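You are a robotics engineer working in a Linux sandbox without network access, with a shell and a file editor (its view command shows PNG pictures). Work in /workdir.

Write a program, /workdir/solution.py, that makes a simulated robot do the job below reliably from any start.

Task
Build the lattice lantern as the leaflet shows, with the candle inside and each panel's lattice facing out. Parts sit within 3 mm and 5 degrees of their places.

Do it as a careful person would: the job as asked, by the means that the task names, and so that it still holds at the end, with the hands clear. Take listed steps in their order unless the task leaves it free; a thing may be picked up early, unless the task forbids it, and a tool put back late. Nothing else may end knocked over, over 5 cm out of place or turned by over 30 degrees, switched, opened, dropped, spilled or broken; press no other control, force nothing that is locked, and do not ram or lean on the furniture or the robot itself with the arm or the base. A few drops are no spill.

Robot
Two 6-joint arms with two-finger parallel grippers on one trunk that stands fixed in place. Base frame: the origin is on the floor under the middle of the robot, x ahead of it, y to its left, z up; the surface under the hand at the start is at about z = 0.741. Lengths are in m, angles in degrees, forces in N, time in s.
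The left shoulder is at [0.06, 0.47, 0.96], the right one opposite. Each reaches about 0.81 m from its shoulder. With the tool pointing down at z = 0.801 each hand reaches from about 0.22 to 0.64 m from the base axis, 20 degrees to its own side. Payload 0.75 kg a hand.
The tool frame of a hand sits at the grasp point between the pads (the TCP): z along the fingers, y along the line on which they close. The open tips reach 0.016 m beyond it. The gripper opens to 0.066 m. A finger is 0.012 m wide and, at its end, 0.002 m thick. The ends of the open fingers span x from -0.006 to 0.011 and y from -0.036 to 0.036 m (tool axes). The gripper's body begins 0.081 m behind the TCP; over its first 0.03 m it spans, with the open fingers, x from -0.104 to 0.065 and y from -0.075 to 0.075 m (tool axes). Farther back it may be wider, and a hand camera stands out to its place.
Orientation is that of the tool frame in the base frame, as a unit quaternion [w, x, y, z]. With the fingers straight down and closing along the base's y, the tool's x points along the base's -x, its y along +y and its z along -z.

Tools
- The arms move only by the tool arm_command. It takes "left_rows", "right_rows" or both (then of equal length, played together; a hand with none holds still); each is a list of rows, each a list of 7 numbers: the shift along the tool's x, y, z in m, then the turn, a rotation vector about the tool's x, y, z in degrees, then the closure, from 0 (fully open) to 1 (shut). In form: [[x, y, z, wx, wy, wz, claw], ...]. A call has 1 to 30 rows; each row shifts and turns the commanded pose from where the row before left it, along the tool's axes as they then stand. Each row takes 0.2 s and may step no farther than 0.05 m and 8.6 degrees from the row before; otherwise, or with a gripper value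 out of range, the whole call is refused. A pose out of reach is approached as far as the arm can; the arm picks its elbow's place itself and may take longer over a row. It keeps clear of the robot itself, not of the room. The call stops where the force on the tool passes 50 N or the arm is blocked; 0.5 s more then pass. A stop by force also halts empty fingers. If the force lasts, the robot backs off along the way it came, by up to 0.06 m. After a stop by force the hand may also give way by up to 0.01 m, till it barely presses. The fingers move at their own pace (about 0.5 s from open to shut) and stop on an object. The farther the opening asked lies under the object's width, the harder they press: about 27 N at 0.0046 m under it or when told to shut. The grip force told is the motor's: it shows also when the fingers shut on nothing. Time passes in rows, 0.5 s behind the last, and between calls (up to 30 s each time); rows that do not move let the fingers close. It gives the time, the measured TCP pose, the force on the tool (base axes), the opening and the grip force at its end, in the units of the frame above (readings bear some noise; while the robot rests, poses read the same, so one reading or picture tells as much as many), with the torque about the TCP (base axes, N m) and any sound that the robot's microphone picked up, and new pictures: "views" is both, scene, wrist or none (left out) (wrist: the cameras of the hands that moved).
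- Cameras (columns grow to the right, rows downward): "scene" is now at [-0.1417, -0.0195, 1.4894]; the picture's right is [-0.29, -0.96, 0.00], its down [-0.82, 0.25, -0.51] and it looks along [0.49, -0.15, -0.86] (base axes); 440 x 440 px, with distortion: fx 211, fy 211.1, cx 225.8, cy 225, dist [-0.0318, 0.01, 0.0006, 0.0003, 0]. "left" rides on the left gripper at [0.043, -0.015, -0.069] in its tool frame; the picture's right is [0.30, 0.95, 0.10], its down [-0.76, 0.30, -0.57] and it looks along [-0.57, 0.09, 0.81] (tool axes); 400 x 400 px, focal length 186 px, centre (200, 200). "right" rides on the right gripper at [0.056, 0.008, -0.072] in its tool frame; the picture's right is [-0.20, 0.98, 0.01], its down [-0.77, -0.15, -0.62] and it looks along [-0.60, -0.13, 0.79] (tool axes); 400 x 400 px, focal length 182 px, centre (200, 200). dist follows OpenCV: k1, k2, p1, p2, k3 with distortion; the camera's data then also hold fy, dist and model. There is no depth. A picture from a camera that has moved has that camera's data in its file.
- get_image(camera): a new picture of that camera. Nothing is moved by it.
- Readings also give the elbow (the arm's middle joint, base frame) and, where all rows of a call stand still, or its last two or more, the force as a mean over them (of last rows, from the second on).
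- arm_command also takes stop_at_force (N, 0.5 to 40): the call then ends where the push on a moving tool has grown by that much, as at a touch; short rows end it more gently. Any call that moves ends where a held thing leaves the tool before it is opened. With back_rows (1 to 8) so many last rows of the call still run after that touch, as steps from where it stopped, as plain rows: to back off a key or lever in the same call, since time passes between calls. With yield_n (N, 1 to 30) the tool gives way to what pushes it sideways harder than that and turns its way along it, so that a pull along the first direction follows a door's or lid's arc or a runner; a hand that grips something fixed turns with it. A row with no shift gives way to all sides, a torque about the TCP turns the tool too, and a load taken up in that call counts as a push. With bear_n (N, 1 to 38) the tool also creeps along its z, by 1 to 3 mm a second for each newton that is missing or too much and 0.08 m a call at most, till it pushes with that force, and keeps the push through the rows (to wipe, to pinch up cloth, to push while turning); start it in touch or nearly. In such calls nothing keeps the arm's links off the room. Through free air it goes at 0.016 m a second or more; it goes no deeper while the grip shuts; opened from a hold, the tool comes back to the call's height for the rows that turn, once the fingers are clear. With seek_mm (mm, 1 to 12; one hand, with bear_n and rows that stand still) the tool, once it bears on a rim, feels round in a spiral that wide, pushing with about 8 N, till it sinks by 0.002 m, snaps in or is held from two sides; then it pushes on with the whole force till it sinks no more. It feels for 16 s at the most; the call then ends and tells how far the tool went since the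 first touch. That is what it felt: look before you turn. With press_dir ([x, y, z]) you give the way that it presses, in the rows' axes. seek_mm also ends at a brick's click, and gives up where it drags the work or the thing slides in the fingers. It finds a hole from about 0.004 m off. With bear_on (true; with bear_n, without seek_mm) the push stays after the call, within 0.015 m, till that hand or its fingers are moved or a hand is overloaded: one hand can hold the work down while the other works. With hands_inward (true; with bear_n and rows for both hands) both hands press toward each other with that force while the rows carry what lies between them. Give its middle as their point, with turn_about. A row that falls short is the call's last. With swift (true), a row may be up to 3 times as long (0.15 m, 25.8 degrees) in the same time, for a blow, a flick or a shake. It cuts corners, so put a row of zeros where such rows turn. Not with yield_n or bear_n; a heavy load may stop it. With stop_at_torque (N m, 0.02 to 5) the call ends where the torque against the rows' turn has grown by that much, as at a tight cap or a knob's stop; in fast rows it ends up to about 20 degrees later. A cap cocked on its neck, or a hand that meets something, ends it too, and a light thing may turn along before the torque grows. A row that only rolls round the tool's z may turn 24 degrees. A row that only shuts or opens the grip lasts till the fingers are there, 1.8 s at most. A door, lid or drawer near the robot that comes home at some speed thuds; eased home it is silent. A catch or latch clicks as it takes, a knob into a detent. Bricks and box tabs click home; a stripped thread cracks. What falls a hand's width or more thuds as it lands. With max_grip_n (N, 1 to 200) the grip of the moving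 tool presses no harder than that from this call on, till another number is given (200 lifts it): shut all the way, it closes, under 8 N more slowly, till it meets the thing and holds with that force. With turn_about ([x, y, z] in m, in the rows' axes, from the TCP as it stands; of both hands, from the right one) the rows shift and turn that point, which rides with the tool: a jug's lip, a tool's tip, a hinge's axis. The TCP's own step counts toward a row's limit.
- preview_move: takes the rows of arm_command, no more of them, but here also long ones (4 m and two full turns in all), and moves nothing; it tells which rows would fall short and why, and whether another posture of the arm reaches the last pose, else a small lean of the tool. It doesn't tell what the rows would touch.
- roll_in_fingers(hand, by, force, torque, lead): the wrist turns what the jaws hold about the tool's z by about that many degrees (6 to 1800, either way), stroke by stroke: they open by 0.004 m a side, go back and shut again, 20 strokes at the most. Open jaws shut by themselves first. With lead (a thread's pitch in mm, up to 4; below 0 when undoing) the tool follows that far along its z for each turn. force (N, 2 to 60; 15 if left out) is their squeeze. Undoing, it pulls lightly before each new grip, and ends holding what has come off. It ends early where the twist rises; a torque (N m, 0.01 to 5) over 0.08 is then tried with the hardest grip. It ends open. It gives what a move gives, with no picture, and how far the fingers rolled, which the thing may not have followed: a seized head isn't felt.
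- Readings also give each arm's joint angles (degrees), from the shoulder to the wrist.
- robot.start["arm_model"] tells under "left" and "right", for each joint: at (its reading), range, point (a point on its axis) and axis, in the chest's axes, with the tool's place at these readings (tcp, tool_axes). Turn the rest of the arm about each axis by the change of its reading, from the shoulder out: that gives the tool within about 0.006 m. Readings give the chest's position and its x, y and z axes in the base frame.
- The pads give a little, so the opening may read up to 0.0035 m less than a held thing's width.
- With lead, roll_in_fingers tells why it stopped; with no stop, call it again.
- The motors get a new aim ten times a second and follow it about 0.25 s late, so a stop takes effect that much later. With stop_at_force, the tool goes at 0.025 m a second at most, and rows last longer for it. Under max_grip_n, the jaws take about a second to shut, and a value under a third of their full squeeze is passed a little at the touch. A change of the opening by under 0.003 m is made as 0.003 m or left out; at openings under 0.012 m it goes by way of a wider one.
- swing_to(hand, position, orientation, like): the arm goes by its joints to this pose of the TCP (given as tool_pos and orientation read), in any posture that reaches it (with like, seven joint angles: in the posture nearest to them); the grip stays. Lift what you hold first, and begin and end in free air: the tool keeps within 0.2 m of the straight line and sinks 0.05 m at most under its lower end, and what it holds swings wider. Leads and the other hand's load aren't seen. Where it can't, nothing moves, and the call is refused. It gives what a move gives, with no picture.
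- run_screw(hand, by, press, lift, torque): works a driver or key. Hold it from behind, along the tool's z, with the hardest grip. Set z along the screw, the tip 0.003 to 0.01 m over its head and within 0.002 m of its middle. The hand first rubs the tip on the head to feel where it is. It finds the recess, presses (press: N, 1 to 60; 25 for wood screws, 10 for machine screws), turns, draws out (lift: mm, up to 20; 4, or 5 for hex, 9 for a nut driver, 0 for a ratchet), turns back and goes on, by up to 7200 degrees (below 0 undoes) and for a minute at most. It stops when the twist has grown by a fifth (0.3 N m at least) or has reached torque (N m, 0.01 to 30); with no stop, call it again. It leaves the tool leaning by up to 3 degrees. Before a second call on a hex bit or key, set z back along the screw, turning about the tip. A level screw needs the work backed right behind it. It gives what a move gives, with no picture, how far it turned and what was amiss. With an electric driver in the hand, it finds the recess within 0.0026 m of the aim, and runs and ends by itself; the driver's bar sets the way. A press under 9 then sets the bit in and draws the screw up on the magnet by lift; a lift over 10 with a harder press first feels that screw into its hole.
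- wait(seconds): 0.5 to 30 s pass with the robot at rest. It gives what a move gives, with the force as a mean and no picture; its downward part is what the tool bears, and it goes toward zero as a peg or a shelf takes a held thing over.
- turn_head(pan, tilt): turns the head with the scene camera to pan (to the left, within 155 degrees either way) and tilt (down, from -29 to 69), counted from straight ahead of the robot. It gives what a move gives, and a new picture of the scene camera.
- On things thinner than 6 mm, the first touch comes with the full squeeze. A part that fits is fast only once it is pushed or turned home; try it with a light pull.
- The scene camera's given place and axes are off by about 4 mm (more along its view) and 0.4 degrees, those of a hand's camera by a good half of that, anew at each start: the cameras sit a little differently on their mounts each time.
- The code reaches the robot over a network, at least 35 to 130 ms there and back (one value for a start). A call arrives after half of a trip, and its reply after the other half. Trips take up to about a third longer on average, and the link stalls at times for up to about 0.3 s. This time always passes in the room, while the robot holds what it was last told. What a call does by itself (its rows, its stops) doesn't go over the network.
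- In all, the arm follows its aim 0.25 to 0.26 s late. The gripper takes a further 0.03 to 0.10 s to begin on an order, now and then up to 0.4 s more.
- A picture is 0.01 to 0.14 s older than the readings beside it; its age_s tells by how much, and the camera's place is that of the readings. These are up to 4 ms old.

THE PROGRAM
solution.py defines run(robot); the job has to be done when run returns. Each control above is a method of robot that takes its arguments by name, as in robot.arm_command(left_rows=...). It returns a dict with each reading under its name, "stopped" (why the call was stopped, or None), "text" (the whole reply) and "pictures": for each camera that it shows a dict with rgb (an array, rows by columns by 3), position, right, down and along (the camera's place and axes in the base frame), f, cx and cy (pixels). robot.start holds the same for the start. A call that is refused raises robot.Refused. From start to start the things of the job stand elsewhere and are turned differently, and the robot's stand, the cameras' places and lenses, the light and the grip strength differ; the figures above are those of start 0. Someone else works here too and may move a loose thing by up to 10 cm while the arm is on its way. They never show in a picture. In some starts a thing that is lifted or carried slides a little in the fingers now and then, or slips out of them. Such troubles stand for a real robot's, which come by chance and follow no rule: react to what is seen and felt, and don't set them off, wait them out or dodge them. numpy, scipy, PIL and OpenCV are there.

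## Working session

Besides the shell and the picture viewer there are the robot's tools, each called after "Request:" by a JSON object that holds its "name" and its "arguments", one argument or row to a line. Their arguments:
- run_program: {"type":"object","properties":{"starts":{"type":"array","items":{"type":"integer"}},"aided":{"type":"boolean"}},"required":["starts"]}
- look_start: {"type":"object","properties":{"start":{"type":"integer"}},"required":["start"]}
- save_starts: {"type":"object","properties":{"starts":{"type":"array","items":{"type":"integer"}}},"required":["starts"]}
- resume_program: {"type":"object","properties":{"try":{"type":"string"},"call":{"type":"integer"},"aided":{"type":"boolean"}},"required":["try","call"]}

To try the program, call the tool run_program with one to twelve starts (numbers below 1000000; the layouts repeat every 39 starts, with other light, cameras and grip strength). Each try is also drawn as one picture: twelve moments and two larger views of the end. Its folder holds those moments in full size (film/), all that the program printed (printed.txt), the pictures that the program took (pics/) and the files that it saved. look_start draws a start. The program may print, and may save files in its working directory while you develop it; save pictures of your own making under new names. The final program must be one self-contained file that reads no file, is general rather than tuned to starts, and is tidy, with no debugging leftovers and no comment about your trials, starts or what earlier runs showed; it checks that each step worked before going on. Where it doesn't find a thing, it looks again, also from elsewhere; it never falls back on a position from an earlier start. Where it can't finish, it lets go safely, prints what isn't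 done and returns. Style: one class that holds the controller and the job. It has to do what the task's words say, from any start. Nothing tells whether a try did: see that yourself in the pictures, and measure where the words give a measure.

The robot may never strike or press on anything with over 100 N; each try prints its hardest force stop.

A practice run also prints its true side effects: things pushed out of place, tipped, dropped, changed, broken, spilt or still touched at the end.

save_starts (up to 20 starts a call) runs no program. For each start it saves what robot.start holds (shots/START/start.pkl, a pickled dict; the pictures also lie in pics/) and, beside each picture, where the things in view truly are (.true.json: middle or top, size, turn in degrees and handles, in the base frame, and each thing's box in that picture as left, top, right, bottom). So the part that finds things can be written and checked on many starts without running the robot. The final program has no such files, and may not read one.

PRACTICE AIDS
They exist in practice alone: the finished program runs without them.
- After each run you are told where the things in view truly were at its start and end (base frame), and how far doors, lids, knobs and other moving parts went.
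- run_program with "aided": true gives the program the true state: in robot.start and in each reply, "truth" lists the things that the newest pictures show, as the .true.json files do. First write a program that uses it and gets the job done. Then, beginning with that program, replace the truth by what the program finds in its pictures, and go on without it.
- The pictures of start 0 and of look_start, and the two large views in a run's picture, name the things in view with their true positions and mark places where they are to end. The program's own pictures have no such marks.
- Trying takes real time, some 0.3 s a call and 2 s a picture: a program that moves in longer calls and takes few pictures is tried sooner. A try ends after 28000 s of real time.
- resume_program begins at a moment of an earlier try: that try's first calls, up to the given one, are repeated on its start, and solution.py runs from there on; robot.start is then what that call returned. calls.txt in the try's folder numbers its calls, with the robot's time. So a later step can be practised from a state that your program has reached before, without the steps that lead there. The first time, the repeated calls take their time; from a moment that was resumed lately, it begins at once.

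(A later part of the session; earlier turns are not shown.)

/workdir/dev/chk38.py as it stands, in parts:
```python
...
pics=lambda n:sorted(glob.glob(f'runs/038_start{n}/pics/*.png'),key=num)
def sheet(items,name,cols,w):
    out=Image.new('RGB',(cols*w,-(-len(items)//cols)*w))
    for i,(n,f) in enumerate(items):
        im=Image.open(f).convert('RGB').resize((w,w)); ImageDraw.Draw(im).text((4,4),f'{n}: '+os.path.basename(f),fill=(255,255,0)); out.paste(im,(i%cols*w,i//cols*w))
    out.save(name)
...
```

View /workdir/v/end38.png

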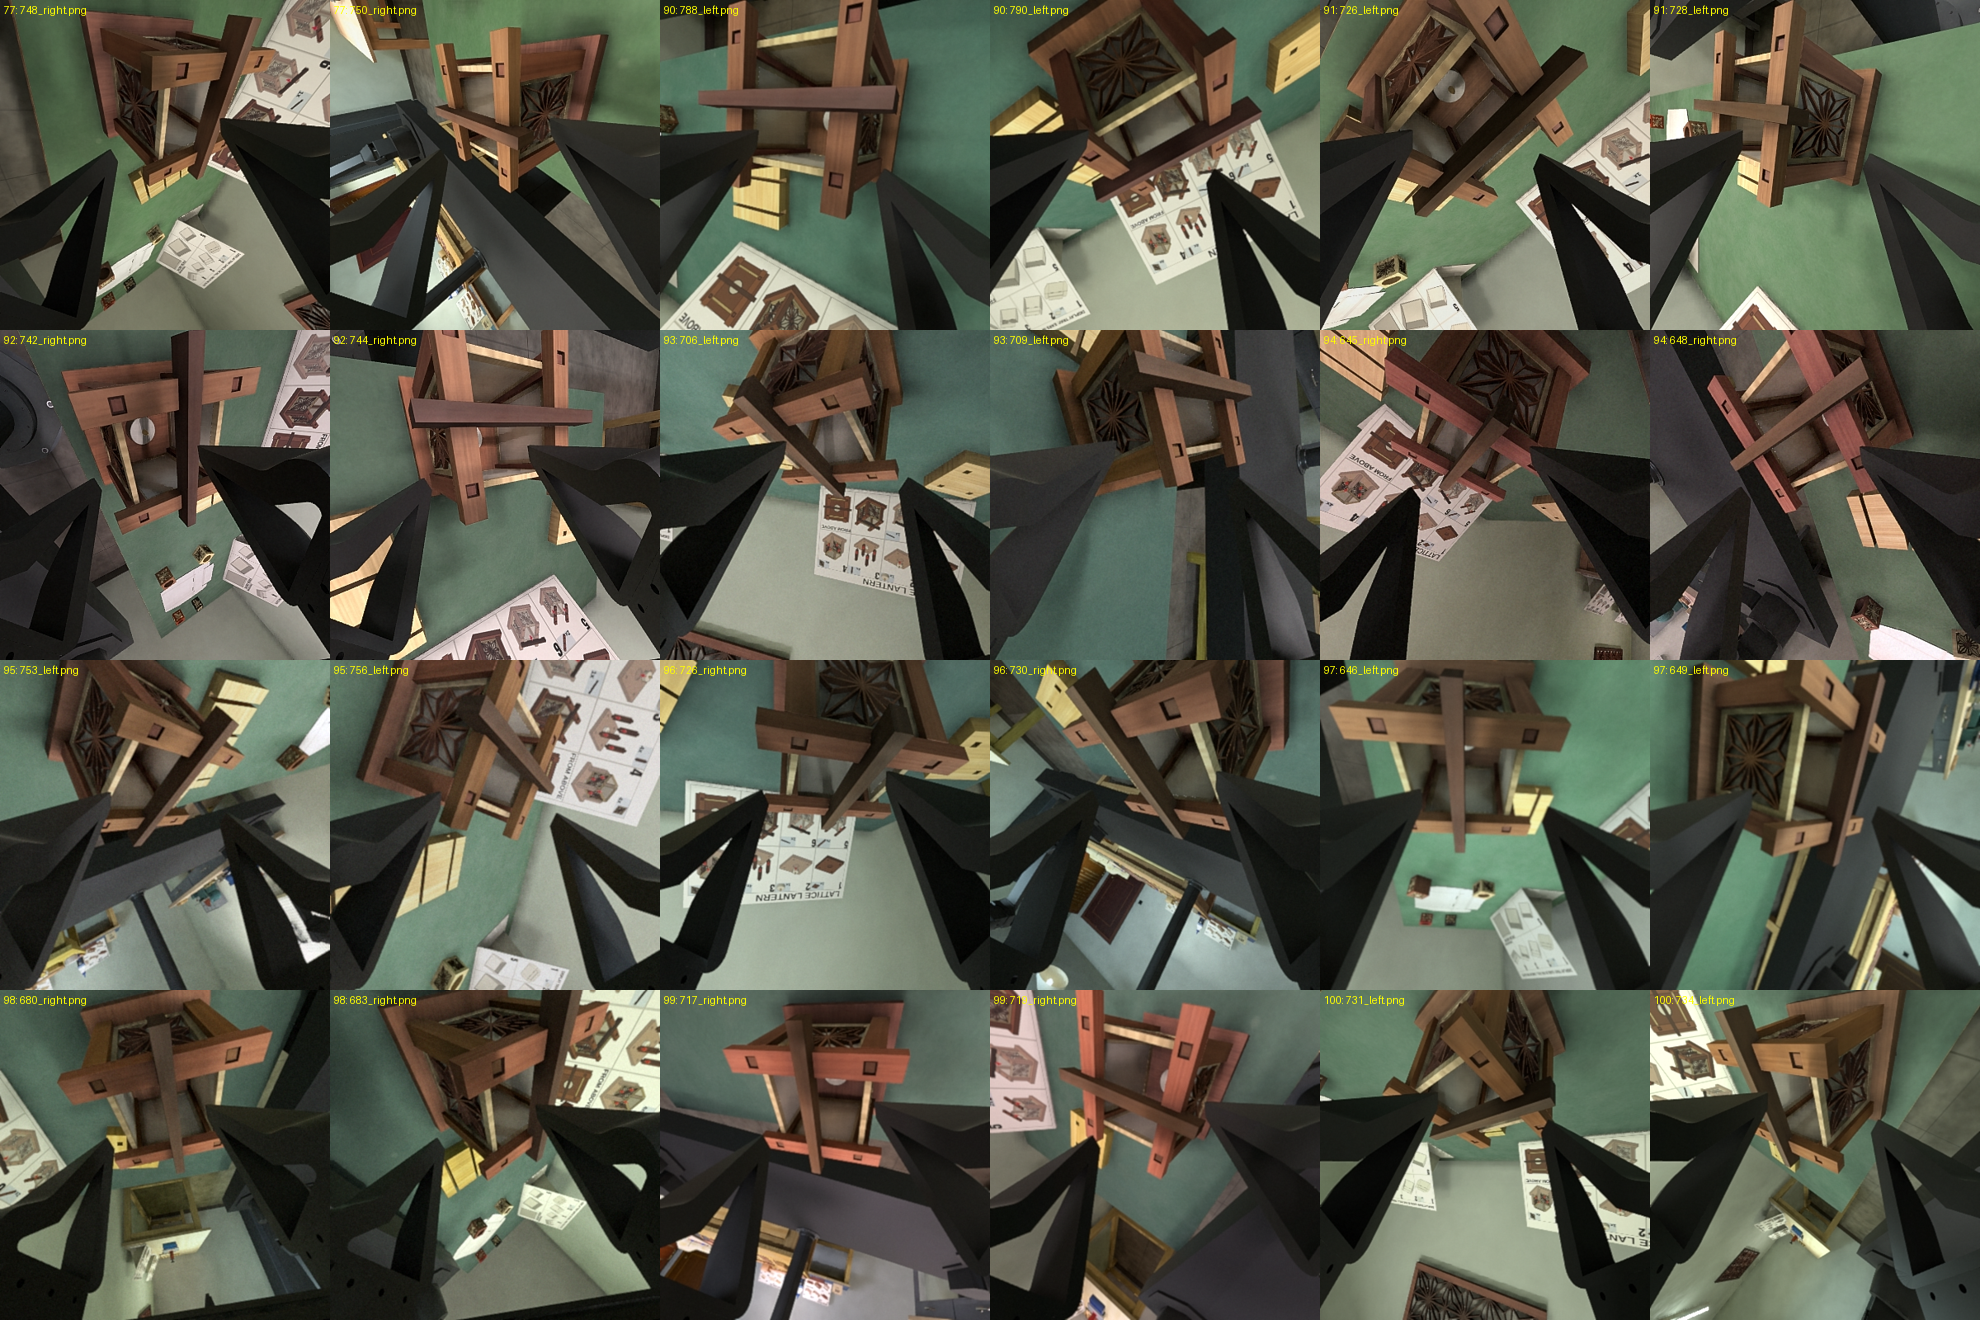

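View /workdir/v/h90.png

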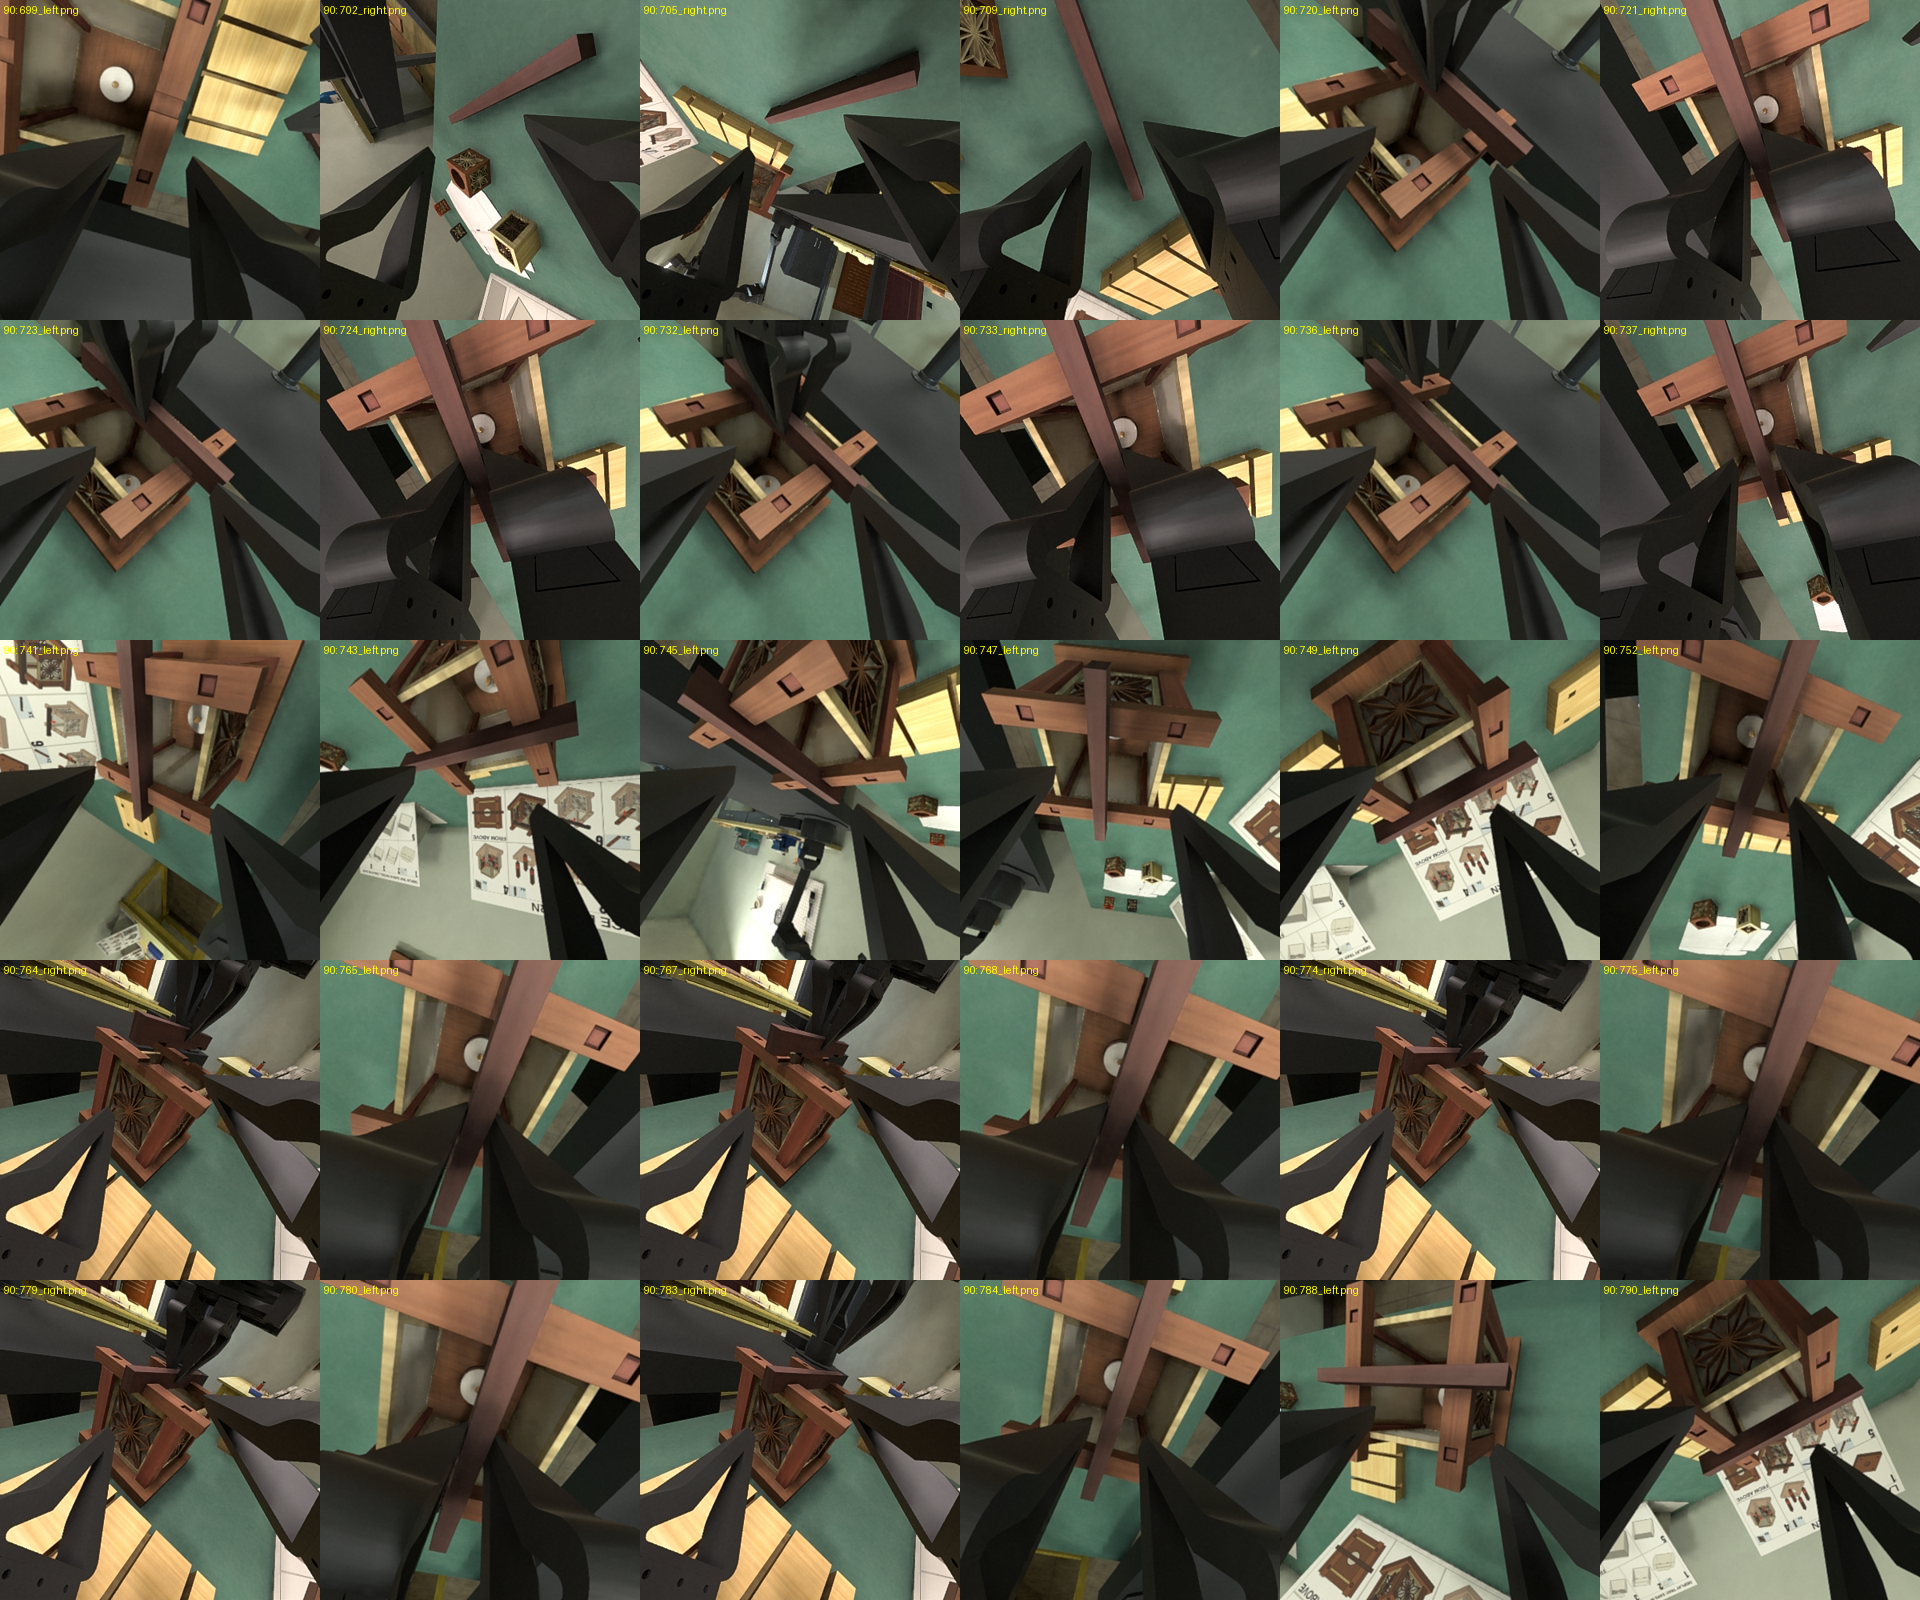

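```bash
cd /workdir && cat >> dev/chk38.py <<'EOF'
sheet([(n,f) for n in (93,95,96,98,100) for f in pics(n)[-11:-2:2]],'v/candle38.png',5,300)
EOF
python dev/chk38.py >/dev/null; cmp solution.py runs/038_start100/solution.py && echo "final file = tested file"; grep -n "open(\|pickle\|truth\|sleep" solution.py; grep -n "print(\|^class " solution.py
```

```text
final file = tested file
496:class LanternBuilder:
1981:            print(f"Trouble: {trouble}")
1995:            print("Not fitted:", ", ".join(part.name for part in self.undone()))
```

View /workdir/v/candle38.png

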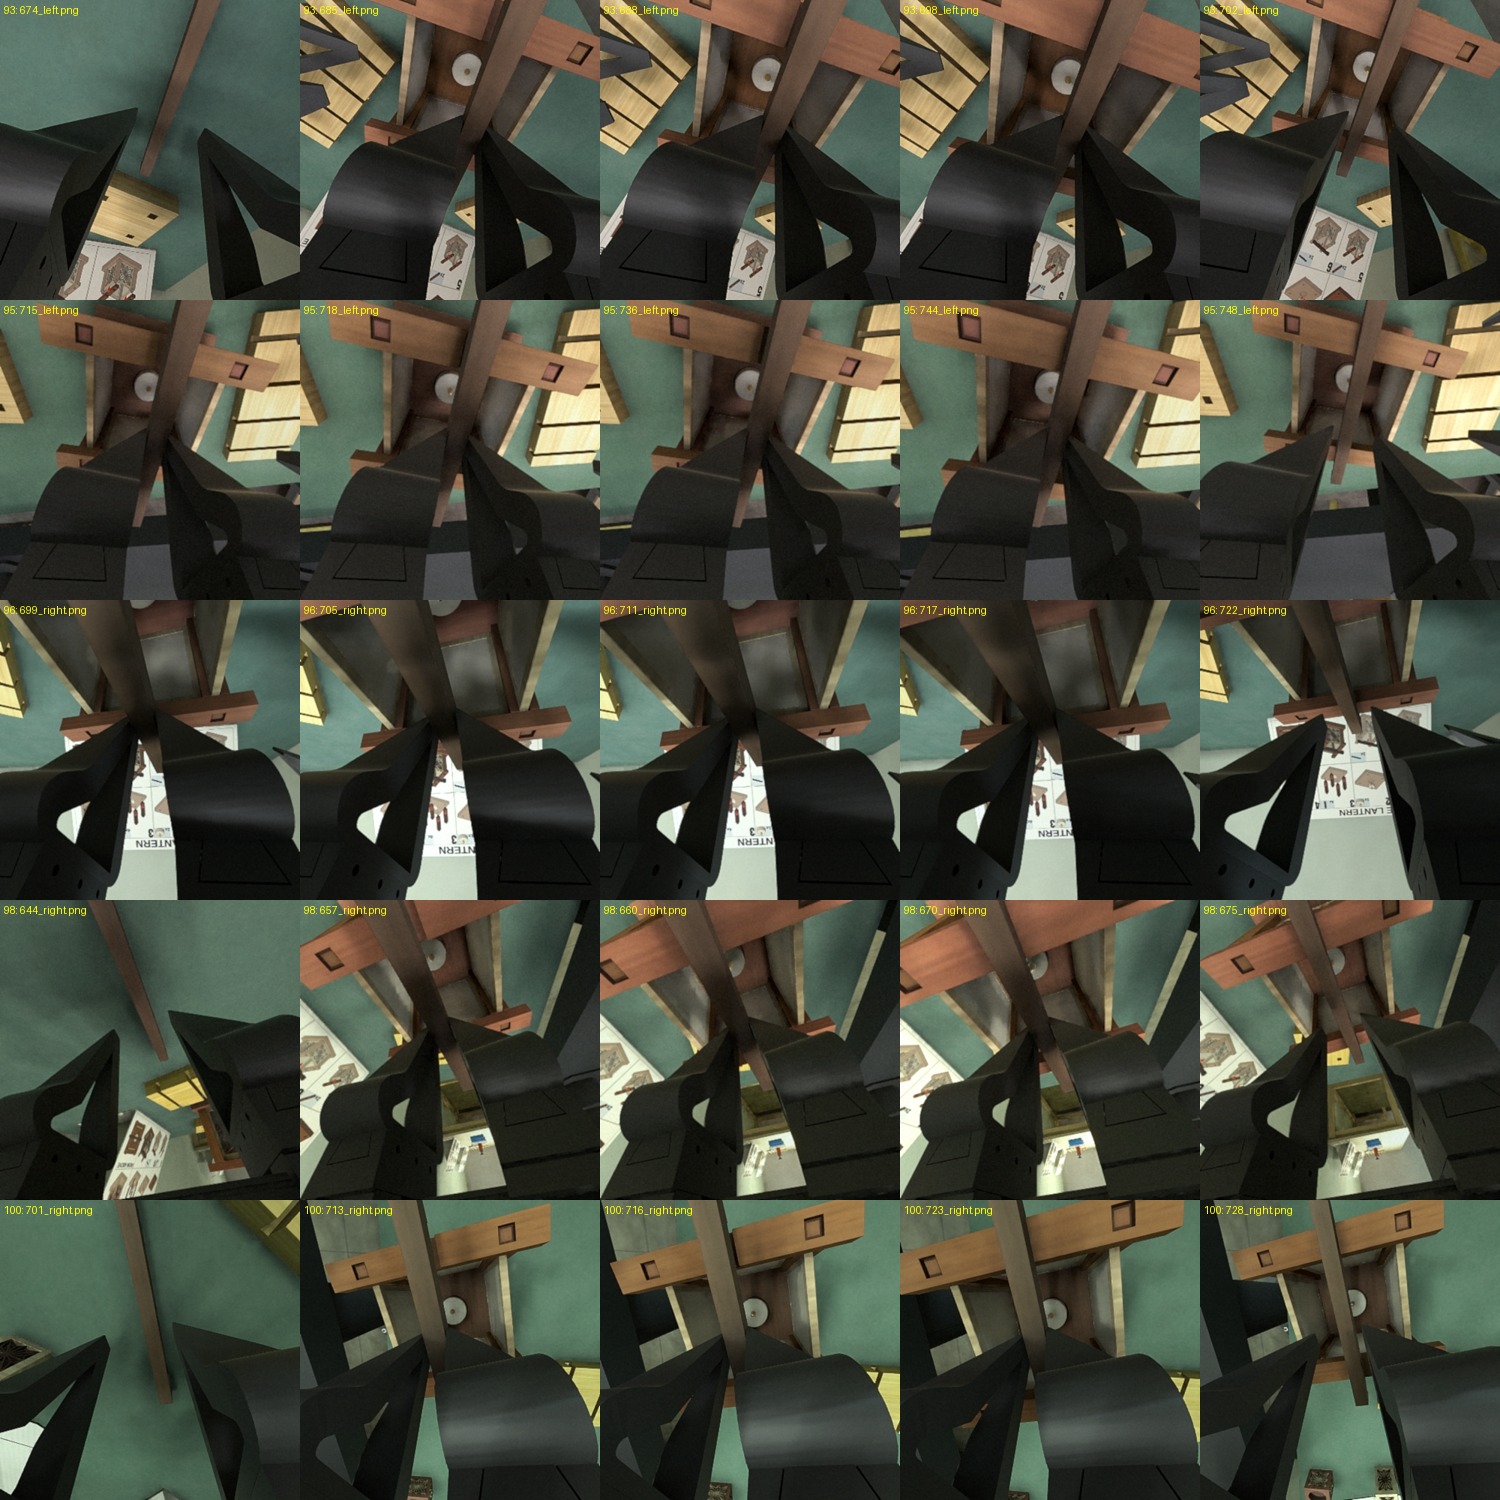

